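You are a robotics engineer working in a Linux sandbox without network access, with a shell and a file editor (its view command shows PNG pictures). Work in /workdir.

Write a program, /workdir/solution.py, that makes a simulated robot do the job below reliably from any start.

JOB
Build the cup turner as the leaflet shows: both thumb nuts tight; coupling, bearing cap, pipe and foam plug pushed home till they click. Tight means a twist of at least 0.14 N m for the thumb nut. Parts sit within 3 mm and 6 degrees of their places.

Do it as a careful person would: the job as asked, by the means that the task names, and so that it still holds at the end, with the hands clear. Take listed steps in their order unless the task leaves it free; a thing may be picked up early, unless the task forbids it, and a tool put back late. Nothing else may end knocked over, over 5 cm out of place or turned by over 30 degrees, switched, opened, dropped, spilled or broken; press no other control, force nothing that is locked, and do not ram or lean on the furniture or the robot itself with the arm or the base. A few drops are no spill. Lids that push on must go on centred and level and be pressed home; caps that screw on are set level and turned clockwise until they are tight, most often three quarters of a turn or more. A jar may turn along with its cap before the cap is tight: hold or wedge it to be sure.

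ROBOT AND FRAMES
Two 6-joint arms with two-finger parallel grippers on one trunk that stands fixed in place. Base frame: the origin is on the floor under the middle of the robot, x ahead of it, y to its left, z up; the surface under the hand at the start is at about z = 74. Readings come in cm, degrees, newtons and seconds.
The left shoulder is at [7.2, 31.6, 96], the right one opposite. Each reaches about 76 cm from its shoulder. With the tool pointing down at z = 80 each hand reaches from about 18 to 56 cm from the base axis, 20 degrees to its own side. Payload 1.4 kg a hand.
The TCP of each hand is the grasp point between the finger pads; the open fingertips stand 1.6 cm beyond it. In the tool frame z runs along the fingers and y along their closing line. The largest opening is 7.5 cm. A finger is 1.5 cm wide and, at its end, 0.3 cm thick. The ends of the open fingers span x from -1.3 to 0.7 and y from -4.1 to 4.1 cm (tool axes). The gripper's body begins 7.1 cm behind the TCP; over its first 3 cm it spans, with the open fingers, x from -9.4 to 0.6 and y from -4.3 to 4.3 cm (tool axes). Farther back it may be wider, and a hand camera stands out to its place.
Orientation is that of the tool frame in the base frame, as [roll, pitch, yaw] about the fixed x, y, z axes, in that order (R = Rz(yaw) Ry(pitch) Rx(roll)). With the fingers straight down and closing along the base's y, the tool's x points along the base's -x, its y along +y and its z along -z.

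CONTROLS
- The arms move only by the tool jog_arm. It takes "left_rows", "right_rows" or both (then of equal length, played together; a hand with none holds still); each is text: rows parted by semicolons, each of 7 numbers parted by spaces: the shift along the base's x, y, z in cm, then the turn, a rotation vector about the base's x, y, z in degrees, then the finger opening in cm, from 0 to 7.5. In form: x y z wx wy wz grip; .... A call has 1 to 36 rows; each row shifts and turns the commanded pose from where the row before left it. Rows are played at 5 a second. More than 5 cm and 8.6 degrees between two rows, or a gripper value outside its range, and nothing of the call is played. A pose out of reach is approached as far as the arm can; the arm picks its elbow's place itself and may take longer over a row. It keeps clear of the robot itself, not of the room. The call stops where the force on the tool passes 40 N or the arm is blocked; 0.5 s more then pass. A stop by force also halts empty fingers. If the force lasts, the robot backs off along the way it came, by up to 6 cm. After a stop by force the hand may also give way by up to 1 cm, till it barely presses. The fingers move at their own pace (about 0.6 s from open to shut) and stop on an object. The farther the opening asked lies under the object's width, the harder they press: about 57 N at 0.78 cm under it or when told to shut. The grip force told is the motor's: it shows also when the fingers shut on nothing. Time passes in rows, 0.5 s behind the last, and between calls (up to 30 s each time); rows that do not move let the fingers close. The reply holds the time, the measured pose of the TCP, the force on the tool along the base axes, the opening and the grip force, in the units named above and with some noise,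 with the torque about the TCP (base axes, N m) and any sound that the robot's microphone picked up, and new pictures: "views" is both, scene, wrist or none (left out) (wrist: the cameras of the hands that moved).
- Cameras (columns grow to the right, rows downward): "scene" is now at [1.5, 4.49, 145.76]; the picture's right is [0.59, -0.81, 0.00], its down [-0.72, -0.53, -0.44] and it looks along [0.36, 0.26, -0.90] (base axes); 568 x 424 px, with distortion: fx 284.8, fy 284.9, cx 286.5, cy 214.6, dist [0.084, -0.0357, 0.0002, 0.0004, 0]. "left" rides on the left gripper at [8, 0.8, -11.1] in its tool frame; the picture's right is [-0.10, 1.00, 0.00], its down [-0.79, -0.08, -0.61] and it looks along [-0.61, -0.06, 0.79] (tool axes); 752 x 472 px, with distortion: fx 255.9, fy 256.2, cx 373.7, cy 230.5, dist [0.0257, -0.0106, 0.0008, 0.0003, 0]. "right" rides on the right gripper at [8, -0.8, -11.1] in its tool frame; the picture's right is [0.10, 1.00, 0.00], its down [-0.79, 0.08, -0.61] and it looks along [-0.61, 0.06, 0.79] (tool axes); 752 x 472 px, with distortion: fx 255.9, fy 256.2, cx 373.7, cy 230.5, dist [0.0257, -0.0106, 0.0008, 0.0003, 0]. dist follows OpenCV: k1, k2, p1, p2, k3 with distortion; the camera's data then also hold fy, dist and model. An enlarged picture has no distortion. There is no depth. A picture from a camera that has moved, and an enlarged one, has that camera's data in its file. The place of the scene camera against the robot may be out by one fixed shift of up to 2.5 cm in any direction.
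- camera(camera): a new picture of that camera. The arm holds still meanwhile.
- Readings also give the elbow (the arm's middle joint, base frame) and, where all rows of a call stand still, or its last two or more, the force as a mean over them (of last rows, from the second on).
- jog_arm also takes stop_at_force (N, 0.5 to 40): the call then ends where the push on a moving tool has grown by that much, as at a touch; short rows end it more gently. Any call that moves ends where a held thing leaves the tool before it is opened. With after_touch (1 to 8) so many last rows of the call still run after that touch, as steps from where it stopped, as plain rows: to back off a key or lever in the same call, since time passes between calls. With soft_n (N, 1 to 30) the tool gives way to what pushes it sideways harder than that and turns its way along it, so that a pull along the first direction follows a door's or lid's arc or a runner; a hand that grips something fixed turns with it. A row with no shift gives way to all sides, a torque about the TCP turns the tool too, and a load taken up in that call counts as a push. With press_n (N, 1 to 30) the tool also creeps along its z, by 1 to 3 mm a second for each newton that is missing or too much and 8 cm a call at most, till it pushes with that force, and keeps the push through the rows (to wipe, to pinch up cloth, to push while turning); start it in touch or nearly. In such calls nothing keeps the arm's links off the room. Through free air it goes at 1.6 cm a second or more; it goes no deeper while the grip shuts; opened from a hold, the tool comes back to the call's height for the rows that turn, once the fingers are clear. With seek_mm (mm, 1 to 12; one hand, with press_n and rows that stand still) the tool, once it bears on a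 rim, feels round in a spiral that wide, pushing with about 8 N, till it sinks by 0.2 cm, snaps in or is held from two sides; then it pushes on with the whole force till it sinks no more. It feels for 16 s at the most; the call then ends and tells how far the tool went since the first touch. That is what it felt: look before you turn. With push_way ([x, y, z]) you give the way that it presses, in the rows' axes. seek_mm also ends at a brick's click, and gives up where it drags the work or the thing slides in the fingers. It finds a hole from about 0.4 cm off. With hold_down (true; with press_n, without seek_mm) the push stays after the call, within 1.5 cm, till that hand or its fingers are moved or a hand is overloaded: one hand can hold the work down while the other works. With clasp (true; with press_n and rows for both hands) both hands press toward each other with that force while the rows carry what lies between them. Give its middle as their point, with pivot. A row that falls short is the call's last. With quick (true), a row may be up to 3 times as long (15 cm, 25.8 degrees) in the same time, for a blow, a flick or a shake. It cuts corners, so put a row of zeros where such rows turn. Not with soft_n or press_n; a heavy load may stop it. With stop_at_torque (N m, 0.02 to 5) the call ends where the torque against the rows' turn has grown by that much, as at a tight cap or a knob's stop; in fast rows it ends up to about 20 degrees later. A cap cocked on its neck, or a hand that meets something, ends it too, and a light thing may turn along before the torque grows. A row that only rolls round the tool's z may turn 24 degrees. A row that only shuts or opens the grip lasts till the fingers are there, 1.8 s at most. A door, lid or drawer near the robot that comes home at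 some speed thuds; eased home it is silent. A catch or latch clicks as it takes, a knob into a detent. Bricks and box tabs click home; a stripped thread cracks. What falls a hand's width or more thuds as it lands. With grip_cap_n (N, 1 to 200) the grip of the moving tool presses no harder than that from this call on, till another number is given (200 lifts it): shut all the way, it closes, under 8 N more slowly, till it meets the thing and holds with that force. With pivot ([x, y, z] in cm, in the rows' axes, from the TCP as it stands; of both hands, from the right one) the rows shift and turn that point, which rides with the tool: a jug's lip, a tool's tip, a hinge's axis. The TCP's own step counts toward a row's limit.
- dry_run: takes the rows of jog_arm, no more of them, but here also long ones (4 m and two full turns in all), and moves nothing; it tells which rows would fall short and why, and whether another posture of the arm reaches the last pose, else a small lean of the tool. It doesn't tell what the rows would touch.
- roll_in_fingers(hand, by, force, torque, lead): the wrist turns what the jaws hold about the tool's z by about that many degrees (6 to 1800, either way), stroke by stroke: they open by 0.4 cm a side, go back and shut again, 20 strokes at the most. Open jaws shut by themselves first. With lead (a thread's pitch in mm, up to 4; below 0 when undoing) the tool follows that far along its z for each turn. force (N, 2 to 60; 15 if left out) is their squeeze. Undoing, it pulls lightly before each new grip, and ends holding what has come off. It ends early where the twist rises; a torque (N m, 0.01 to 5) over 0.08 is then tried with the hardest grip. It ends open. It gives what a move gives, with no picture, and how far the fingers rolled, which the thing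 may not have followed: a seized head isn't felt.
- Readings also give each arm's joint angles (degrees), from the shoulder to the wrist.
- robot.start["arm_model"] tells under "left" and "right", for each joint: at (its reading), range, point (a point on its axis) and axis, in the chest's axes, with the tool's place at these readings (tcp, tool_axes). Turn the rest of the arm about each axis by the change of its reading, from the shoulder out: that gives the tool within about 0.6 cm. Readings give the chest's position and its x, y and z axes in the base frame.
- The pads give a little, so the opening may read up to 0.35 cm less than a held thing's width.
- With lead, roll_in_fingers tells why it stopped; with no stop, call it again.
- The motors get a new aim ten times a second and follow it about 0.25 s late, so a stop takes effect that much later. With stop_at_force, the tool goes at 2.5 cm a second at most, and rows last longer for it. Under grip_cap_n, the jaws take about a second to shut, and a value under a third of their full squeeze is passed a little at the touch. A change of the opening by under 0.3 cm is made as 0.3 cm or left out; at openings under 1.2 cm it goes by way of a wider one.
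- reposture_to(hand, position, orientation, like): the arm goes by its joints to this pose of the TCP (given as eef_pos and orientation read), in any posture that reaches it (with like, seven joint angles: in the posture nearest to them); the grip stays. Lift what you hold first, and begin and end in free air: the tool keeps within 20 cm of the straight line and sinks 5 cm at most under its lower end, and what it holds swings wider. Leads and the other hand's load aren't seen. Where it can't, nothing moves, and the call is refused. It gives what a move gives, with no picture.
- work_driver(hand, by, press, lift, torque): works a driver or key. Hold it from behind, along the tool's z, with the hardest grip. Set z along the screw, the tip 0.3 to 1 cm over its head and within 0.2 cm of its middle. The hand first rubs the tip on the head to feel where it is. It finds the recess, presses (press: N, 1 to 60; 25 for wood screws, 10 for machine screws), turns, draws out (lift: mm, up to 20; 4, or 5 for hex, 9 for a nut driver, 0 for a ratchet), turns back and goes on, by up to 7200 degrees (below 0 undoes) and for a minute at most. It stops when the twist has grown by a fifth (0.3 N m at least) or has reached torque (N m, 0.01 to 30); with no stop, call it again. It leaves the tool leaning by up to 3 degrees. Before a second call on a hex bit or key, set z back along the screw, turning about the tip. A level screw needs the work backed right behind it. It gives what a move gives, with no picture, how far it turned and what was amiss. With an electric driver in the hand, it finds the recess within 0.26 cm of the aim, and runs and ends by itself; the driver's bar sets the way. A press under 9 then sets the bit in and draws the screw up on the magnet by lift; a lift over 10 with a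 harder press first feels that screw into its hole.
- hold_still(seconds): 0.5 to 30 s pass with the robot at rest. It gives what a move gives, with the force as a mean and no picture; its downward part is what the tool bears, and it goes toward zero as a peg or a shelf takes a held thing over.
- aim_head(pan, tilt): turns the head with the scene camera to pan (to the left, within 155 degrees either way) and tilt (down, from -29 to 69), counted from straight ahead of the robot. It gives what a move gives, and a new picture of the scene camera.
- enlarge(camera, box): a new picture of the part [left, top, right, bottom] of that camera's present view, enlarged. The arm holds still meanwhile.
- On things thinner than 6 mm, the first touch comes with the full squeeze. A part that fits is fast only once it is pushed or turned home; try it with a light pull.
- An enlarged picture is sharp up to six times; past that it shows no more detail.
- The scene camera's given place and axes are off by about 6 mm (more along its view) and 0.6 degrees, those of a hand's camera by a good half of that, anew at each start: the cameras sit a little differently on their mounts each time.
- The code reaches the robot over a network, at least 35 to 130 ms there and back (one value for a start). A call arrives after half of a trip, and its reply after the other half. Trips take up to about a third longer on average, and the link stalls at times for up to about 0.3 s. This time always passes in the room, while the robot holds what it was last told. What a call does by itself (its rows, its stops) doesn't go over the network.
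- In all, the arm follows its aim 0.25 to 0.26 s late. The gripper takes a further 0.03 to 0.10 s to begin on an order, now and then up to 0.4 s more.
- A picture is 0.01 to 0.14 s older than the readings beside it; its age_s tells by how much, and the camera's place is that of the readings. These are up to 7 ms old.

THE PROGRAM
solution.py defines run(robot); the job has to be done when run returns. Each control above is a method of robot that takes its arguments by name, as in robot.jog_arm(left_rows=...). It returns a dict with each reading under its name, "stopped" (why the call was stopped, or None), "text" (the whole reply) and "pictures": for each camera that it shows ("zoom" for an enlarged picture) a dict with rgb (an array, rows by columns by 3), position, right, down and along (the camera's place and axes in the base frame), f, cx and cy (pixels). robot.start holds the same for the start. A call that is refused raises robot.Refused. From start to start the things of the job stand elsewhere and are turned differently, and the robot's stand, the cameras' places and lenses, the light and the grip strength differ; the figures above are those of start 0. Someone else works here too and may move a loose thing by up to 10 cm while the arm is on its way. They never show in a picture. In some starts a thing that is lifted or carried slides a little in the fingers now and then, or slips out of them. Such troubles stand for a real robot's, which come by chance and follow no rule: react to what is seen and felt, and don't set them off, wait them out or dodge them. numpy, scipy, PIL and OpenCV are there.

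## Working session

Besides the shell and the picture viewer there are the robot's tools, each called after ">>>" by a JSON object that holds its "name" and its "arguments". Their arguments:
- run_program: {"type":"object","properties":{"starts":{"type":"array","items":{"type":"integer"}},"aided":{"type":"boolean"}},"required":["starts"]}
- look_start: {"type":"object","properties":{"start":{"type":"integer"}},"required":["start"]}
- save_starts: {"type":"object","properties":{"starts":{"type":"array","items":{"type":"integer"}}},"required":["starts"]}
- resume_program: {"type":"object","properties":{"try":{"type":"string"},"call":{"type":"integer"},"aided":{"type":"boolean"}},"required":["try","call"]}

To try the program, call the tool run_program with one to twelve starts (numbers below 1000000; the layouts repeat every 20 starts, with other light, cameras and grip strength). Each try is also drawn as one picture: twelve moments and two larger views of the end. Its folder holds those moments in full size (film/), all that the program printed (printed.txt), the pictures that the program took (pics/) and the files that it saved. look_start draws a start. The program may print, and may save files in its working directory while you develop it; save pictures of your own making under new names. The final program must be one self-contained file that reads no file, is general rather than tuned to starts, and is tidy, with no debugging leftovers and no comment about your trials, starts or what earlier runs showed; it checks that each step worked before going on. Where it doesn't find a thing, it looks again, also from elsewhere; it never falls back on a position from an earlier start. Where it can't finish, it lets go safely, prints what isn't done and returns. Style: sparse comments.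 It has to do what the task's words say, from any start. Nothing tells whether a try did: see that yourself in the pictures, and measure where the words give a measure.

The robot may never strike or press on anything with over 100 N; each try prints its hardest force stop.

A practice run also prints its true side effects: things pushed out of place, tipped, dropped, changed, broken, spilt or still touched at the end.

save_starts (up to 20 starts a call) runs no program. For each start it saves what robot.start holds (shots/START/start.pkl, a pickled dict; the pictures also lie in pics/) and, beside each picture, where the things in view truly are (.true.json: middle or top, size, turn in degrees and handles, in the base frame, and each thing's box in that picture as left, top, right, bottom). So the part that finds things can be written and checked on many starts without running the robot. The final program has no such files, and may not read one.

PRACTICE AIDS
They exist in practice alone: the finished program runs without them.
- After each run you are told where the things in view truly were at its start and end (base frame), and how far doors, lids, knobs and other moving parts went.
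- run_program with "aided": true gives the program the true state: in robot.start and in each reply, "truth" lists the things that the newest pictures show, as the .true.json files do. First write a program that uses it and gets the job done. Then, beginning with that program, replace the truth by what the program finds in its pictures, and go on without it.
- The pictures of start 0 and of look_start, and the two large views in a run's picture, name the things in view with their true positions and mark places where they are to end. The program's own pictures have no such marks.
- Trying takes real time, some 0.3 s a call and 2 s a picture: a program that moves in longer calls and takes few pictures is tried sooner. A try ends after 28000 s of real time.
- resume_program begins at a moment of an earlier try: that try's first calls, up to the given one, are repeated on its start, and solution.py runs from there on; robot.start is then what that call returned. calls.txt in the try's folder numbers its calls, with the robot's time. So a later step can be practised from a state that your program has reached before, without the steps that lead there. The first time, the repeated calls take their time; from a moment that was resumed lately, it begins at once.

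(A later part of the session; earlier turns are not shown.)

>>> {"name": "run_program", "arguments": {"starts": [33,34,35,37,38,39,41,43,46,47,50,52], "aided": true}}

```text
start 33: the program ran to its end; ended at 1054 s after 441 calls; force stops 0; side effects: ct coupling is still touched; picture: runs/055_start33/film.png
truly, at the start (base frame, cm): turner base middle [46.4, 19.3, 75.0], turned -63.0 degrees; motor upright middle [51.9, 59.8, 81.0], turned -95.0 degrees; pipe upright middle [51.3, 52.9, 80.0], turned -95.0 degrees; drip tray middle [32.3, 1.3, 76.5], turned -112.0 degrees; geared motor middle [50.6, 44.8, 79.0], turned 89.0 degrees; clamp bar middle [38.9, 50.7, 76.4], turned -102.0 degrees; bearing bush middle [44.0, -20.1, 77.6], turned -104.0 degrees; thumb nut middle [33.9, 57.3, 76.4], turned 6.0 degrees; thumb nut middle [36.8, 34.6, 74.6], turned -63.0 degrees; shaft coupling middle [44.0, -13.1, 77.1], turned 90.0 degrees; bearing cap middle [58.7, 55.6, 76.4], turned 17.0 degrees; banded pipe middle [52.0, -11.6, 76.8], turned -104.0 degrees; green foam plug middle [44.0, -4.9, 78.6], turned -90.0 degrees; motor parts board middle [45.2, 52.4, 75.4], turned -95.0 degrees; purple t-shirt middle [50.1, -49.0, 76.8], its own corners (two of the hem, then the upper outer ends) [[48.3, -55.3, 74.2], [57.0, -52.4, 74.2], [59.7, -49.4, 74.1], [41.9, -53.4, 74.1]], the middle of its top edge [52.2, -39.0, 74.2], 20% lying open
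truly, at the end (base frame, cm): turner base middle [44.9, 16.7, 75.0], turned -90.0 degrees; motor upright middle [44.9, 28.2, 81.3], turned -91.0 degrees; pipe upright middle [44.8, 17.2, 80.3], turned -90.0 degrees; drip tray middle [44.9, 8.1, 76.6], turned -90.0 degrees; geared motor middle [44.9, 27.3, 83.6], turned 160.0 degrees; clamp bar middle [44.9, 28.2, 86.6], turned -92.0 degrees; bearing bush middle [44.0, -20.1, 77.6], turned -180.0 degrees; thumb nut middle [48.6, 28.1, 87.8], turned -120.0 degrees; thumb nut middle [41.2, 28.2, 87.8], turned -153.0 degrees; shaft coupling middle [34.9, -4.3, 81.2], turned 72.0 degrees; bearing cap middle [58.7, 55.6, 76.4], turned 59.0 degrees; banded pipe middle [52.0, -11.6, 76.8], turned 177.0 degrees; green foam plug middle [44.0, -4.9, 78.7], turned 176.0 degrees; pipe parts board middle [42.5, -11.6, 75.0], turned -90.0 degrees
t=1050 done: 7 troubles: ['413:the coupling is not where it was', '419:the coupling is not where it was', '425:the coupling is not where it was']
line 2029, in weigh_hold
    pics = [own] + [self.picture(camera, thing.corners(), 3)] * self.in_view(camera, thing.middle(), 2)
                   ~~~~~~~~~~~~~~~~~~~~~~~~~~~~~~~~~~~~~~~~~~~^~~~~~~~~~~~~~~~~~~~~~~~~~~~~~~~~~~~~~~~~
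TypeError: can't multiply sequence by non-int of type 'numpy.bool'

done 1454s real, cpu 179

start 34: the program ran to its end; ended at 395 s after 168 calls; force stops 0; side effects: ct motor is still touched; picture: runs/055_start34/film.png
truly, at the start (base frame, cm): turner base middle [36.7, 29.5, 75.0], turned 96.0 degrees; motor upright middle [44.2, 69.1, 81.0], turned -85.0 degrees; pipe upright middle [44.8, 62.1, 80.0], turned -85.0 degrees; drip tray middle [30.6, -3.3, 76.7], turned 80.0 degrees; geared motor middle [45.5, 54.0, 79.0], turned 98.0 degrees; clamp bar middle [25.3, 71.3, 76.4], turned 121.0 degrees; bearing bush middle [39.9, -9.3, 77.6], turned 138.0 degrees; thumb nut middle [35.0, 58.7, 76.4], turned -47.0 degrees; thumb nut middle [32.9, 48.1, 76.4], turned -136.0 degrees; shaft coupling middle [39.9, -2.3, 77.1], turned 90.0 degrees; bearing cap middle [29.2, 59.2, 76.4], turned -90.0 degrees; banded pipe middle [47.9, -0.9, 76.8], turned 138.0 degrees; green foam plug middle [40.0, 5.9, 78.6], turned -91.0 degrees; pipe parts board middle [38.4, -0.8, 75.0], turned -91.0 degrees; motor parts board middle [38.9, 60.6, 75.4], turned -85.0 degrees; purple t-shirt middle [45.1, -39.0, 76.8], its own corners (two of the hem, then the upper outer ends) [[43.3, -45.3, 74.2], [52.0, -42.4, 74.2], [54.7, -39.4, 74.1], [36.9, -43.4, 74.1]], the middle of its top edge [47.2, -29.0, 74.2], 20% lying open
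truly, at the end (base frame, cm): turner base middle [35.9, 28.6, 75.0], turned -89.0 degrees; motor upright middle [35.7, 40.1, 81.3], turned -89.0 degrees; pipe upright middle [35.9, 29.0, 80.3], turned -89.0 degrees; drip tray middle [36.0, 20.1, 76.6], turned 91.0 degrees; geared motor middle [35.5, 39.5, 89.3], turned -155.0 degrees; bearing bush middle [39.9, -9.3, 77.6], turned 179.0 degrees; thumb nut middle [35.0, 58.6, 76.4], turned -47.0 degrees; thumb nut middle [32.9, 48.0, 76.4], turned -136.0 degrees; shaft coupling middle [39.9, -2.3, 77.1], turned 90.0 degrees; bearing cap middle [29.2, 59.2, 76.4], turned -91.0 degrees; banded pipe middle [47.9, -0.9, 76.8], turned 179.0 degrees; green foam plug middle [40.0, 5.9, 78.6], turned -91.0 degrees; motor parts board middle [38.9, 60.5, 75.4], turned -85.0 degrees; cup turner leaflet middle [71.1, 38.9, 87.3], turned -88.0 degrees; pipe parts board middle [38.4, -0.8, 75.0], turned -91.0 degrees
t=393 done: 3 troubles: ['30:the base is not where it was']
line 2029, in weigh_hold
    pics = [own] + [self.picture(camera, thing.corners(), 3)] * self.in_view(camera, thing.middle(), 2)
                   ~~~~~~~~~~~~~~~~~~~~~~~~~~~~~~~~~~~~~~~~~~~^~~~~~~~~~~~~~~~~~~~~~~~~~~~~~~~~~~~~~~~~
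TypeError: can't multiply sequence by non-int of type 'numpy.bool'

done 635s real, cpu 101

start 35: the program ran to its end; ended at 1007 s after 448 calls; force stops 0; side effects: ct coupling is still touched; picture: runs/055_start35/film.png
truly, at the start (base frame, cm): turner base middle [41.5, 16.9, 75.0], turned 13.0 degrees; motor upright middle [47.7, 54.3, 81.0], turned -84.0 degrees; pipe upright middle [48.4, 47.3, 80.0], turned -84.0 degrees; drip tray middle [34.7, -7.7, 76.7], turned 75.0 degrees; geared motor middle [49.3, 39.2, 79.0], turned 101.0 degrees; clamp bar middle [34.0, 51.0, 76.4], turned -99.0 degrees; bearing bush middle [45.5, -20.4, 77.6], turned -115.0 degrees; thumb nut middle [39.8, 36.9, 76.4], turned 133.0 degrees; thumb nut middle [34.6, 31.8, 75.1], turned -173.0 degrees; shaft coupling middle [45.8, -13.4, 77.1], turned 88.0 degrees; bearing cap middle [30.8, 41.4, 76.4], turned -124.0 degrees; banded pipe middle [53.8, -12.2, 76.8], turned -115.0 degrees; green foam plug middle [46.1, -5.2, 78.6], turned -92.0 degrees; motor parts board middle [42.6, 45.7, 75.4], turned -84.0 degrees; pipe parts board middle [44.3, -11.8, 75.0], turned -92.0 degrees; purple t-shirt middle [45.1, -49.0, 76.8], its own corners (two of the hem, then the upper outer ends) [[43.3, -55.3, 74.2], [52.0, -52.4, 74.2], [54.7, -49.4, 74.1], [36.9, -53.4, 74.1]], the middle of its top edge [47.2, -39.0, 74.2], 20% lying open
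truly, at the end (base frame, cm): turner base middle [44.0, 16.8, 75.0], turned -89.0 degrees; motor upright middle [43.9, 28.3, 81.3], turned -90.0 degrees; pipe upright middle [44.0, 17.3, 80.3], turned -89.0 degrees; drip tray middle [44.1, 8.3, 76.6], turned 91.0 degrees; geared motor middle [43.9, 27.4, 83.6], turned 178.0 degrees; clamp bar middle [43.9, 28.3, 86.6], turned -91.0 degrees; bearing bush middle [45.5, -20.4, 77.6], turned -2.0 degrees; thumb nut middle [47.6, 28.3, 87.8], turned 104.0 degrees; thumb nut middle [40.2, 28.3, 87.8], turned -57.0 degrees; shaft coupling middle [36.1, -4.4, 81.0], turned -58.0 degrees; bearing cap middle [30.7, 41.4, 76.4], turned -126.0 degrees; banded pipe middle [53.8, -12.2, 76.8], turned 176.0 degrees; green foam plug middle [46.1, -5.2, 78.7], turned -2.0 degrees; pipe parts board middle [44.3, -11.8, 75.0], turned -92.0 degrees
t=1001 done: 7 troubles: None
line 2029, in weigh_hold
    pics = [own] + [self.picture(camera, thing.corners(), 3)] * self.in_view(camera, thing.middle(), 2)
                   ~~~~~~~~~~~~~~~~~~~~~~~~~~~~~~~~~~~~~~~~~~~^~~~~~~~~~~~~~~~~~~~~~~~~~~~~~~~~~~~~~~~~
TypeError: can't multiply sequence by non-int of type 'numpy.bool'

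done 1401s real, cpu 131

start 37: the program ran to its end; ended at 1360 s after 475 calls; force stops 0; side effects: none; picture: runs/055_start37/film.png
truly, at the start (base frame, cm): turner base middle [32.9, 29.3, 75.0], turned 88.0 degrees; motor upright middle [44.3, 68.8, 81.0], turned -82.0 degrees; pipe upright middle [45.3, 61.9, 80.0], turned -82.0 degrees; drip tray middle [26.7, 5.3, 76.7], turned 82.0 degrees; geared motor middle [46.4, 53.8, 79.0], turned 105.0 degrees; clamp bar middle [39.8, 65.0, 76.4], turned -81.0 degrees; bearing bush middle [40.4, -8.8, 77.6], turned -90.0 degrees; thumb nut middle [22.7, 56.0, 74.6], turned -8.0 degrees; thumb nut middle [44.1, 46.6, 74.6], turned 135.0 degrees; shaft coupling middle [40.1, -1.8, 77.1], turned 93.0 degrees; bearing cap middle [51.5, 73.5, 76.4], turned -19.0 degrees; banded pipe middle [48.0, 0.1, 76.8], turned -90.0 degrees; green foam plug middle [39.6, 6.4, 78.6], turned -87.0 degrees; pipe parts board middle [38.5, -0.4, 75.0], turned -87.0 degrees; motor parts board middle [39.5, 60.0, 75.4], turned -82.0 degrees; purple t-shirt middle [45.1, -39.0, 76.8], its own corners (two of the hem, then the upper outer ends) [[43.3, -45.3, 74.2], [52.0, -42.4, 74.2], [54.7, -39.4, 74.1], [36.9, -43.4, 74.1]], the middle of its top edge [47.2, -29.0, 74.2], 20% lying open
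truly, at the end (base frame, cm): turner base middle [31.1, 29.3, 75.0], turned -99.0 degrees; motor upright middle [33.0, 40.6, 81.3], turned -99.0 degrees; pipe upright middle [31.2, 29.8, 80.3], turned -99.0 degrees; drip tray middle [29.8, 21.0, 76.6], turned 81.0 degrees; geared motor middle [32.9, 39.9, 83.6], turned -75.0 degrees; clamp bar middle [33.1, 40.7, 86.6], turned -100.0 degrees; bearing bush middle [40.4, -8.8, 77.6], turned 2.0 degrees; thumb nut middle [29.4, 41.3, 87.8], turned 94.0 degrees; thumb nut middle [36.7, 40.0, 87.8], turned 113.0 degrees; shaft coupling middle [33.2, 37.6, 77.5], turned 164.0 degrees; bearing cap middle [51.5, 73.5, 76.4], turned 74.0 degrees; banded pipe middle [48.0, 0.1, 76.9], turned -176.0 degrees; green foam plug middle [39.6, 6.4, 78.7], turned 27.0 degrees; motor parts board middle [39.5, 60.0, 75.4], turned -82.0 degrees
GAVE UP no grip is found for the coupling
t=1353 done: 7 troubles: ['445:the coupling is not where it was', '469:no grip is found for the coupling', '470:no grip is found for the coupling', '471:no grip is found for the coupling', '472:no grip is found for the coupling', '473:no grip is found for the coupling']
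done 1910s real, cpu 390

start 38: the program ran to its end; ended at 1307 s after 577 calls; force stops 0; side effects: ct pipe post is still touched; ct keeper is still touched; picture: runs/055_start38/film.png
truly, at the start (base frame, cm): turner base middle [38.7, 23.3, 75.0], turned -95.0 degrees; motor upright middle [40.9, 62.9, 81.0], turned -97.0 degrees; pipe upright middle [40.0, 55.9, 80.0], turned -97.0 degrees; drip tray middle [23.3, 1.2, 76.7], turned 86.0 degrees; geared motor middle [39.0, 47.9, 79.0], turned 87.0 degrees; clamp bar middle [25.5, 66.9, 76.4], turned -39.0 degrees; bearing bush middle [33.0, -14.8, 77.6], turned -110.0 degrees; thumb nut middle [31.5, 56.9, 76.4], turned -139.0 degrees; thumb nut middle [28.3, 42.6, 74.6], turned 22.0 degrees; shaft coupling middle [33.2, -7.8, 77.1], turned 88.0 degrees; bearing cap middle [22.1, 54.6, 76.4], turned -90.0 degrees; banded pipe middle [41.2, -6.5, 76.8], turned -110.0 degrees; green foam plug middle [33.4, 0.4, 78.6], turned -92.0 degrees; pipe parts board middle [31.7, -6.2, 75.0], turned -92.0 degrees; motor parts board middle [34.0, 55.7, 75.4], turned -97.0 degrees; purple t-shirt middle [35.1, -44.0, 76.8], its own corners (two of the hem, then the upper outer ends) [[33.3, -50.3, 74.2], [42.0, -47.4, 74.2], [44.7, -44.4, 74.1], [26.9, -48.4, 74.1]], the middle of its top edge [37.2, -34.0, 74.2], 20% lying open
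truly, at the end (base frame, cm): turner base middle [38.4, 21.5, 75.0], turned -94.0 degrees; motor upright middle [39.2, 33.0, 81.3], turned -94.0 degrees; pipe upright middle [45.3, -4.9, 88.6], turned 170.0 degrees; drip tray middle [37.8, 13.1, 76.6], turned 86.0 degrees; geared motor middle [39.2, 32.3, 83.6], turned 140.0 degrees; clamp bar middle [39.2, 33.0, 86.6], turned -95.0 degrees; bearing bush middle [45.5, -8.1, 87.7], turned 95.0 degrees; thumb nut middle [35.5, 33.3, 87.8], turned -167.0 degrees; thumb nut middle [42.9, 32.7, 87.8], turned -111.0 degrees; shaft coupling middle [39.0, 29.7, 83.6], turned -99.0 degrees; bearing cap middle [45.6, -10.3, 87.3], turned -10.0 degrees; banded pipe middle [41.2, -6.5, 76.9], turned -179.0 degrees; green foam plug middle [33.4, 0.4, 78.7], turned 33.0 degrees; pipe parts board middle [31.7, -6.2, 75.0], turned -92.0 degrees; purple t-shirt middle [35.1, -44.0, 76.8], its own corners (two of the hem, then the upper outer ends) [[33.3, -50.3, 74.2], [42.0, -47.4, 74.2], [44.7, -44.4, 74.1], [26.9, -48.4, 74.1]], the middle of its top edge [37.2, -34.0, 74.2], 20% lying open; motor parts board middle [34.0, 55.7, 75.4], turned -97.0 degrees
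t=1303 done: 9 troubles: ['374:no hand can span the motor and the coupling', '375:no hand can span the motor and the coupling', '415:no hand can span the motor and the coupling', '416:no hand can span the motor and the coupling', '417:no hand can span the motor and the coupling', '557:the bearing cap does not click']
line 2029, in weigh_hold
    pics = [own] + [self.picture(camera, thing.corners(), 3)] * self.in_view(camera, thing.middle(), 2)
                   ~~~~~~~~~~~~~~~~~~~~~~~~~~~~~~~~~~~~~~~~~~~^~~~~~~~~~~~~~~~~~~~~~~~~~~~~~~~~~~~~~~~~
TypeError: can't multiply sequence by non-int of type 'numpy.bool'

done 1988s real, cpu 179

start 39: the program ran to its end; ended at 202 s after 98 calls; force stops 0; side effects: ct pipe post is still touched; picture: runs/055_start39/film.png
truly, at the start (base frame, cm): turner base middle [35.5, 24.2, 75.0], turned 158.0 degrees; motor upright middle [45.0, 59.3, 81.0], turned -91.0 degrees; pipe upright middle [44.8, 52.3, 80.0], turned -91.0 degrees; drip tray middle [26.2, 5.0, 76.7], turned 164.0 degrees; geared motor middle [44.6, 44.2, 79.0], turned 91.0 degrees; clamp bar middle [28.4, 60.2, 76.4], turned 6.0 degrees; bearing bush middle [34.0, -16.3, 77.6], turned -108.0 degrees; thumb nut middle [33.6, 47.8, 76.4], turned -83.0 degrees; thumb nut middle [26.0, 40.3, 76.4], turned -6.0 degrees; shaft coupling middle [34.8, -9.3, 77.1], turned 84.0 degrees; bearing cap middle [31.1, 52.1, 76.4], turned 77.0 degrees; banded pipe middle [42.9, -8.7, 76.8], turned -108.0 degrees; green foam plug middle [35.7, -1.1, 78.6], turned -96.0 degrees; pipe parts board middle [33.5, -7.6, 75.0], turned -96.0 degrees; motor parts board middle [38.8, 51.5, 75.4], turned -91.0 degrees; cup turner leaflet middle [68.8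, 11.8, 87.3], turned -103.0 degrees
truly, at the end (base frame, cm): turner base middle [41.1, 21.7, 75.0], turned -90.0 degrees; motor upright middle [41.0, 33.2, 81.3], turned -90.0 degrees; pipe upright middle [41.3, 22.7, 81.9], turned -90.0 degrees; drip tray middle [26.2, 5.0, 76.7], turned 164.0 degrees; geared motor middle [44.6, 44.2, 79.0], turned 87.0 degrees; bearing bush middle [34.0, -16.3, 77.6], turned -108.0 degrees; thumb nut middle [33.6, 47.8, 76.4], turned -83.0 degrees; thumb nut middle [26.0, 40.3, 76.4], turned -6.0 degrees; shaft coupling middle [34.8, -9.3, 77.1], turned 84.0 degrees; banded pipe middle [42.9, -8.7, 76.8], turned -108.0 degrees; green foam plug middle [35.7, -1.1, 78.6], turned -96.0 degrees; cup turner leaflet middle [68.8, 11.8, 87.3], turned -103.0 degrees; motor parts board middle [38.8, 51.5, 75.4], turned -91.0 degrees; pipe parts board middle [33.5, -7.6, 75.0], turned -96.0 degrees; purple t-shirt middle [40.1, -49.0, 76.8], its own corners (two of the hem, then the upper outer ends) [[38.3, -55.3, 74.2], [47.0, -52.4, 74.2], [49.7, -49.4, 74.1], [31.9, -53.4, 74.1]], the middle of its top edge [42.2, -39.0, 74.2], 20% lying open
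t=198 done: 1 troubles: None
line 2029, in weigh_hold
    pics = [own] + [self.picture(camera, thing.corners(), 3)] * self.in_view(camera, thing.middle(), 2)
                   ~~~~~~~~~~~~~~~~~~~~~~~~~~~~~~~~~~~~~~~~~~~^~~~~~~~~~~~~~~~~~~~~~~~~~~~~~~~~~~~~~~~~
TypeError: can't multiply sequence by non-int of type 'numpy.bool'

done 360s real, cpu 50

start 41: the program ran to its end; ended at 868 s after 386 calls; force stops 0; side effects: ct coupling is still touched; picture: runs/055_start41/film.png
truly, at the start (base frame, cm): turner base middle [35.1, 9.2, 75.0], turned 97.0 degrees; motor upright middle [36.1, 50.1, 81.0], turned -95.0 degrees; pipe upright middle [35.5, 43.1, 80.0], turned -95.0 degrees; drip tray middle [24.1, -20.1, 76.7], turned 77.0 degrees; geared motor middle [34.8, 35.0, 79.0], turned 88.0 degrees; clamp bar middle [24.3, 54.6, 76.4], turned -114.0 degrees; bearing bush middle [35.0, -30.5, 77.6], turned -128.0 degrees; thumb nut middle [19.4, 37.3, 76.4], turned -43.0 degrees; thumb nut middle [34.9, 27.5, 74.6], turned 82.0 degrees; shaft coupling middle [34.3, -23.5, 77.1], turned 96.0 degrees; bearing cap middle [20.8, 45.5, 76.4], turned 82.0 degrees; banded pipe middle [42.2, -21.2, 76.8], turned -128.0 degrees; green foam plug middle [33.6, -15.3, 78.6], turned -85.0 degrees; motor parts board middle [29.4, 42.6, 75.4], turned -95.0 degrees; pipe parts board middle [32.7, -22.1, 75.0], turned -85.0 degrees; purple t-shirt middle [35.1, -59.0, 76.8], its own corners (two of the hem, then the upper outer ends) [[33.3, -65.3, 74.2], [42.0, -62.4, 74.2], [44.7, -59.4, 74.1], [26.9, -63.4, 74.1]], the middle of its top edge [37.2, -49.0, 74.2], 20% lying open
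truly, at the end (base frame, cm): turner base middle [38.0, 8.4, 75.0], turned -90.0 degrees; motor upright middle [38.0, 19.9, 81.3], turned -91.0 degrees; pipe upright middle [38.0, 8.9, 80.3], turned -90.0 degrees; drip tray middle [38.0, -0.2, 76.6], turned 90.0 degrees; geared motor middle [38.0, 19.0, 83.6], turned -173.0 degrees; clamp bar middle [37.9, 19.9, 86.6], turned -91.0 degrees; bearing bush middle [35.0, -30.5, 77.6], turned -179.0 degrees; thumb nut middle [41.7, 19.8, 87.8], turned -37.0 degrees; thumb nut middle [34.3, 19.9, 87.8], turned 37.0 degrees; shaft coupling middle [38.1, 13.2, 83.6], turned -160.0 degrees; bearing cap middle [20.8, 45.5, 76.4], turned 85.0 degrees; banded pipe middle [42.2, -21.2, 76.8], turned -180.0 degrees; green foam plug middle [33.6, -15.3, 78.6], turned -85.0 degrees; cup turner leaflet middle [64.2, 9.1, 87.3], turned -83.0 degrees; motor parts board middle [29.4, 42.6, 75.4], turned -95.0 degrees; pipe parts board middle [32.7, -22.1, 75.0], turned -85.0 degrees
t=867 done: 7 troubles: None
line 2029, in weigh_hold
    pics = [own] + [self.picture(camera, thing.corners(), 3)] * self.in_view(camera, thing.middle(), 2)
                   ~~~~~~~~~~~~~~~~~~~~~~~~~~~~~~~~~~~~~~~~~~~^~~~~~~~~~~~~~~~~~~~~~~~~~~~~~~~~~~~~~~~~
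TypeError: can't multiply sequence by non-int of type 'numpy.bool'

done 1256s real, cpu 131

start 43: the program ran to its end; ended at 1043 s after 479 calls; force stops 0; side effects: none; picture: runs/055_start43/film.png
truly, at the start (base frame, cm): turner base middle [26.4, 19.2, 75.0], turned -88.0 degrees; motor upright middle [34.4, 60.4, 81.0], turned -92.0 degrees; pipe upright middle [34.1, 53.4, 80.0], turned -92.0 degrees; drip tray middle [25.4, -14.6, 76.7], turned 35.0 degrees; geared motor middle [33.9, 45.3, 79.0], turned 92.0 degrees; clamp bar middle [18.5, 62.2, 76.4], turned -124.0 degrees; bearing bush middle [34.8, -20.1, 77.6], turned 141.0 degrees; thumb nut middle [25.7, 50.4, 76.4], turned -107.0 degrees; thumb nut middle [30.0, 37.3, 74.6], turned 172.0 degrees; shaft coupling middle [34.5, -13.1, 77.1], turned 92.0 degrees; bearing cap middle [17.3, 51.3, 76.4], turned -174.0 degrees; banded pipe middle [42.5, -11.3, 76.8], turned 141.0 degrees; green foam plug middle [34.2, -4.9, 78.6], turned -88.0 degrees; motor parts board middle [28.1, 52.6, 75.4], turned -92.0 degrees; pipe parts board middle [33.0, -11.7, 75.0], turned -88.0 degrees; purple t-shirt middle [35.1, -49.0, 76.8], its own corners (two of the hem, then the upper outer ends) [[33.3, -55.3, 74.2], [42.0, -52.4, 74.2], [44.7, -49.4, 74.1], [26.9, -53.4, 74.1]], the middle of its top edge [37.2, -39.0, 74.2], 20% lying open
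truly, at the end (base frame, cm): turner base middle [38.2, 18.5, 75.0], turned -89.0 degrees; motor upright middle [37.9, 30.0, 81.3], turned -89.0 degrees; pipe upright middle [38.2, 19.0, 80.3], turned -89.0 degrees; drip tray middle [38.4, 10.1, 76.6], turned -89.0 degrees; geared motor middle [38.0, 29.3, 83.6], turned 121.0 degrees; clamp bar middle [37.9, 30.1, 86.6], turned 91.0 degrees; bearing bush middle [34.8, -20.1, 77.6], turned -176.0 degrees; thumb nut middle [34.2, 30.0, 87.8], turned -178.0 degrees; thumb nut middle [41.6, 30.1, 87.8], turned -133.0 degrees; shaft coupling middle [38.0, 26.2, 83.6], turned 170.0 degrees; banded pipe middle [42.5, -11.3, 76.8], turned -176.0 degrees; green foam plug middle [34.2, -4.9, 78.6], turned -89.0 degrees; motor parts board middle [28.1, 52.6, 75.4], turned -92.0 degrees; purple t-shirt middle [35.1, -49.0, 76.8], its own corners (two of the hem, then the upper outer ends) [[33.3, -55.3, 74.2], [42.0, -52.4, 74.2], [44.7, -49.4, 74.1], [26.9, -53.4, 74.1]], the middle of its top edge [37.2, -39.0, 74.2], 20% lying open
GAVE UP no hand can span the motor and the coupling
t=1028 done: 7 troubles: ['389:no hand can span the motor and the coupling', '390:no hand can span the motor and the coupling', '432:no hand can span the motor and the coupling', '433:no hand can span the motor and the coupling', '434:no hand can span the motor and the coupling', '475:no hand can span the motor and the coupling']
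done 1588s real, cpu 134

start 46: the program ran to its end; ended at 337 s after 146 calls; force stops 0; side effects: ct pipe post is still touched; picture: runs/055_start46/film.png
truly, at the start (base frame, cm): turner base middle [35.9, 25.1, 75.0], turned -96.0 degrees; motor upright middle [49.5, 63.9, 81.0], turned -104.0 degrees; pipe upright middle [47.8, 57.1, 80.0], turned -104.0 degrees; drip tray middle [35.0, 2.0, 76.7], turned 82.0 degrees; geared motor middle [45.9, 49.2, 79.0], turned 84.0 degrees; clamp bar middle [38.9, 68.6, 76.4], turned -157.0 degrees; bearing bush middle [44.1, -14.2, 77.6], turned -112.0 degrees; thumb nut middle [27.6, 45.7, 74.6], turned -14.0 degrees; shaft coupling middle [43.8, -7.2, 77.1], turned 93.0 degrees; bearing cap middle [25.2, 60.5, 74.7], turned 145.0 degrees; banded pipe middle [51.8, -5.3, 76.8], turned -112.0 degrees; green foam plug middle [43.5, 1.0, 78.6], turned -88.0 degrees; purple t-shirt middle [45.1, -44.0, 76.8], its own corners (two of the hem, then the upper outer ends) [[43.3, -50.3, 74.2], [52.0, -47.4, 74.2], [54.7, -44.4, 74.1], [36.9, -48.4, 74.1]], the middle of its top edge [47.2, -34.0, 74.2], 20% lying open; motor parts board middle [41.8, 57.6, 75.4], turned -104.0 degrees
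truly, at the end (base frame, cm): turner base middle [40.1, 24.4, 75.0], turned -89.0 degrees; motor upright middle [40.0, 36.0, 81.3], turned -89.0 degrees; pipe upright middle [39.9, 25.3, 84.3], turned -90.0 degrees; drip tray middle [35.0, 2.0, 76.7], turned 82.0 degrees; geared motor middle [45.9, 49.2, 79.0], turned 80.0 degrees; bearing bush middle [44.1, -14.2, 77.6], turned -112.0 degrees; thumb nut middle [57.4, 63.6, 76.4], turned 56.0 degrees; thumb nut middle [27.6, 45.7, 74.6], turned -14.0 degrees; shaft coupling middle [43.8, -7.2, 77.1], turned 93.0 degrees; banded pipe middle [51.8, -5.3, 76.8], turned -112.0 degrees; green foam plug middle [43.5, 1.0, 78.6], turned -88.0 degrees; cup turner leaflet middle [72.2, 17.4, 87.3], turned -93.0 degrees; pipe parts board middle [42.3, -5.7, 75.0], turned -88.0 degrees; motor parts board middle [41.8, 57.6, 75.4], turned -104.0 degrees
t=332 done: 1 troubles: None
line 2029, in weigh_hold
    pics = [own] + [self.picture(camera, thing.corners(), 3)] * self.in_view(camera, thing.middle(), 2)
                   ~~~~~~~~~~~~~~~~~~~~~~~~~~~~~~~~~~~~~~~~~~~^~~~~~~~~~~~~~~~~~~~~~~~~~~~~~~~~~~~~~~~~
TypeError: can't multiply sequence by non-int of type 'numpy.bool'

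done 610s real, cpu 93

start 47: the program ran to its end; ended at 898 s after 399 calls; force stops 0; side effects: ct coupling is still touched; picture: runs/055_start47/film.png
truly, at the start (base frame, cm): turner base middle [34.7, 21.7, 75.0], turned 125.0 degrees; motor upright middle [42.5, 59.0, 81.0], turned -90.0 degrees; pipe upright middle [42.5, 52.0, 80.0], turned -90.0 degrees; drip tray middle [30.8, -8.7, 76.7], turned -99.0 degrees; geared motor middle [42.5, 43.9, 79.0], turned 95.0 degrees; clamp bar middle [26.9, 60.1, 76.4], turned -96.0 degrees; bearing bush middle [39.4, -18.7, 77.6], turned 169.0 degrees; thumb nut middle [33.4, 50.0, 76.4], turned 55.0 degrees; thumb nut middle [40.7, 37.0, 74.6], turned 178.0 degrees; shaft coupling middle [40.5, -11.8, 77.1], turned 81.0 degrees; bearing cap middle [31.8, 55.0, 76.4], turned 16.0 degrees; banded pipe middle [48.6, -11.5, 76.8], turned 169.0 degrees; green foam plug middle [41.8, -3.7, 78.6], turned -99.0 degrees; pipe parts board middle [39.2, -10.0, 75.0], turned -99.0 degrees; motor parts board middle [36.5, 51.0, 75.4], turned -90.0 degrees; purple t-shirt middle [40.1, -49.0, 76.8], its own corners (two of the hem, then the upper outer ends) [[38.3, -55.3, 74.2], [47.0, -52.4, 74.2], [49.7, -49.4, 74.1], [31.9, -53.4, 74.1]], the middle of its top edge [42.2, -39.0, 74.2], 20% lying open
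truly, at the end (base frame, cm): turner base middle [29.9, 21.5, 75.0], turned -89.0 degrees; motor upright middle [29.8, 33.0, 81.3], turned -89.0 degrees; pipe upright middle [29.9, 22.0, 80.3], turned -89.0 degrees; drip tray middle [30.1, 12.9, 76.6], turned -89.0 degrees; geared motor middle [29.8, 32.2, 83.6], turned -126.0 degrees; clamp bar middle [29.7, 33.1, 86.6], turned -90.0 degrees; bearing bush middle [39.4, -18.7, 77.6], turned 168.0 degrees; thumb nut middle [26.1, 33.0, 87.8], turned 43.0 degrees; thumb nut middle [33.5, 33.0, 87.8], turned -176.0 degrees; shaft coupling middle [29.9, 26.5, 84.0], turned -6.0 degrees; bearing cap middle [31.9, 55.0, 76.4], turned -159.0 degrees; banded pipe middle [48.6, -11.5, 76.8], turned 168.0 degrees; green foam plug middle [41.8, -3.7, 78.6], turned -100.0 degrees; motor parts board middle [36.5, 51.0, 75.4], turned -90.0 degrees; pipe parts board middle [39.2, -10.0, 75.0], turned -99.0 degrees; cup turner leaflet middle [67.4, 18.5, 87.3], turned -90.0 degrees
t=897 done: 7 troubles: ['379:no hand can span the motor and the coupling', '380:no hand can span the motor and the coupling']
line 2029, in weigh_hold
    pics = [own] + [self.picture(camera, thing.corners(), 3)] * self.in_view(camera, thing.middle(), 2)
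                   ~~~~~~~~~~~~~~~~~~~~~~~~~~~~~~~~~~~~~~~~~~~^~~~~~~~~~~~~~~~~~~~~~~~~~~~~~~~~~~~~~~~~
TypeError: can't multiply sequence by non-int of type 'numpy.bool'

done 1283s real, cpu 133

start 50: the program ran to its end; ended at 851 s after 383 calls; force stops 0; side effects: ct coupling is still touched; picture: runs/055_start50/film.png
truly, at the start (base frame, cm): turner base middle [45.0, 11.2, 75.0], turned 113.0 degrees; motor upright middle [50.8, 50.3, 81.0], turned -88.0 degrees; pipe upright middle [51.0, 43.3, 80.0], turned -88.0 degrees; drip tray middle [38.5, -19.1, 76.7], turned -106.0 degrees; geared motor middle [51.2, 35.1, 79.0], turned 97.0 degrees; clamp bar middle [37.8, 50.4, 76.4], turned -88.0 degrees; bearing bush middle [45.8, -28.8, 77.6], turned -179.0 degrees; thumb nut middle [29.8, 47.8, 74.6], turned 2.0 degrees; thumb nut middle [56.7, 26.6, 74.6], turned -10.0 degrees; shaft coupling middle [46.4, -21.8, 77.1], turned 85.0 degrees; bearing cap middle [36.9, 40.5, 76.4], turned -76.0 degrees; banded pipe middle [54.5, -21.0, 76.8], turned -179.0 degrees; green foam plug middle [47.1, -13.6, 78.6], turned -95.0 degrees; pipe parts board middle [45.1, -20.2, 75.0], turned -95.0 degrees; motor parts board middle [45.0, 42.1, 75.4], turned -88.0 degrees
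truly, at the end (base frame, cm): turner base middle [37.8, 11.2, 75.0], turned -90.0 degrees; motor upright middle [37.8, 22.7, 81.3], turned -91.0 degrees; pipe upright middle [37.8, 11.7, 80.3], turned -90.0 degrees; drip tray middle [37.8, 2.7, 76.6], turned -90.0 degrees; geared motor middle [37.7, 21.9, 83.6], turned -34.0 degrees; clamp bar middle [37.8, 22.7, 86.6], turned -92.0 degrees; bearing bush middle [45.8, -28.8, 77.6], turned -5.0 degrees; thumb nut middle [41.5, 22.6, 87.8], turned -45.0 degrees; thumb nut middle [34.1, 22.7, 87.8], turned -162.0 degrees; shaft coupling middle [37.6, 16.0, 83.6], turned -1.0 degrees; banded pipe middle [54.5, -21.0, 76.8], turned 178.0 degrees; green foam plug middle [47.1, -13.6, 78.7], turned -4.0 degrees; motor parts board middle [45.1, 42.1, 75.4], turned -89.0 degrees; pipe parts board middle [45.1, -20.2, 75.0], turned -95.0 degrees; cup turner leaflet middle [74.0, 3.4, 87.3], turned -82.0 degrees
t=850 done: 7 troubles: None
line 2029, in weigh_hold
    pics = [own] + [self.picture(camera, thing.corners(), 3)] * self.in_view(camera, thing.middle(), 2)
                   ~~~~~~~~~~~~~~~~~~~~~~~~~~~~~~~~~~~~~~~~~~~^~~~~~~~~~~~~~~~~~~~~~~~~~~~~~~~~~~~~~~~~
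TypeError: can't multiply sequence by non-int of type 'numpy.bool'

done 1198s real, cpu 123

start 52: the program ran to its end; ended at 1167 s after 513 calls; force stops 0; side effects: none; picture: runs/055_start52/film.png
truly, at the start (base frame, cm): turner base middle [39.3, 20.3, 75.0], turned -86.0 degrees; motor upright middle [43.3, 59.0, 81.0], turned -91.0 degrees; pipe upright middle [43.3, 52.0, 80.0], turned -91.0 degrees; drip tray middle [27.9, -8.2, 76.7], turned 92.0 degrees; geared motor middle [43.2, 43.9, 79.0], turned 95.0 degrees; clamp bar middle [34.8, 58.2, 76.4], turned 178.0 degrees; bearing bush middle [40.5, -19.7, 77.6], turned -97.0 degrees; thumb nut middle [35.6, 49.0, 76.4], turned -164.0 degrees; thumb nut middle [26.4, 35.7, 74.6], turned -133.0 degrees; shaft coupling middle [40.9, -12.7, 77.1], turned 87.0 degrees; bearing cap middle [21.3, 52.6, 74.6], turned 0.0 degrees; banded pipe middle [49.0, -11.6, 76.8], turned -97.0 degrees; green foam plug middle [41.4, -4.5, 78.6], turned -93.0 degrees; pipe parts board middle [39.5, -11.1, 75.0], turned -93.0 degrees; motor parts board middle [37.2, 51.1, 75.4], turned -91.0 degrees; purple t-shirt middle [40.1, -49.0, 76.8], its own corners (two of the hem, then the upper outer ends) [[38.3, -55.3, 74.2], [47.0, -52.4, 74.2], [49.7, -49.4, 74.1], [31.9, -53.4, 74.1]], the middle of its top edge [42.2, -39.0, 74.2], 20% lying open
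truly, at the end (base frame, cm): turner base middle [39.3, 20.2, 75.0], turned -86.0 degrees; motor upright middle [38.5, 31.7, 81.3], turned -86.0 degrees; pipe upright middle [39.3, 20.7, 80.3], turned -86.0 degrees; drip tray middle [40.0, 11.8, 76.6], turned 94.0 degrees; geared motor middle [38.6, 30.9, 83.6], turned 53.0 degrees; clamp bar middle [38.4, 31.8, 86.6], turned 94.0 degrees; bearing bush middle [40.5, -19.7, 77.6], turned -3.0 degrees; thumb nut middle [34.8, 31.4, 87.8], turned 14.0 degrees; thumb nut middle [42.2, 31.9, 87.8], turned 124.0 degrees; shaft coupling middle [38.8, 27.8, 83.6], turned 3.0 degrees; banded pipe middle [49.0, -11.6, 76.9], turned -12.0 degrees; green foam plug middle [41.4, -4.5, 78.7], turned 11.0 degrees; motor parts board middle [37.2, 51.1, 75.4], turned -91.0 degrees; purple t-shirt middle [40.1, -49.0, 76.8], its own corners (two of the hem, then the upper outer ends) [[38.3, -55.3, 74.2], [47.0, -52.4, 74.2], [49.7, -49.4, 74.1], [31.9, -53.4, 74.1]], the middle of its top edge [42.2, -39.0, 74.2], 20% lying open
GAVE UP no hand can span the motor and the coupling
t=1148 done: 7 troubles: ['418:no hand can span the motor and the coupling', '419:no hand can span the motor and the coupling', '463:no hand can span the motor and the coupling', '464:no hand can span the motor and the coupling', '465:no hand can span the motor and the coupling', '508:no hand can span the motor and the coupling']
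done 1795s real, cpu 142
```

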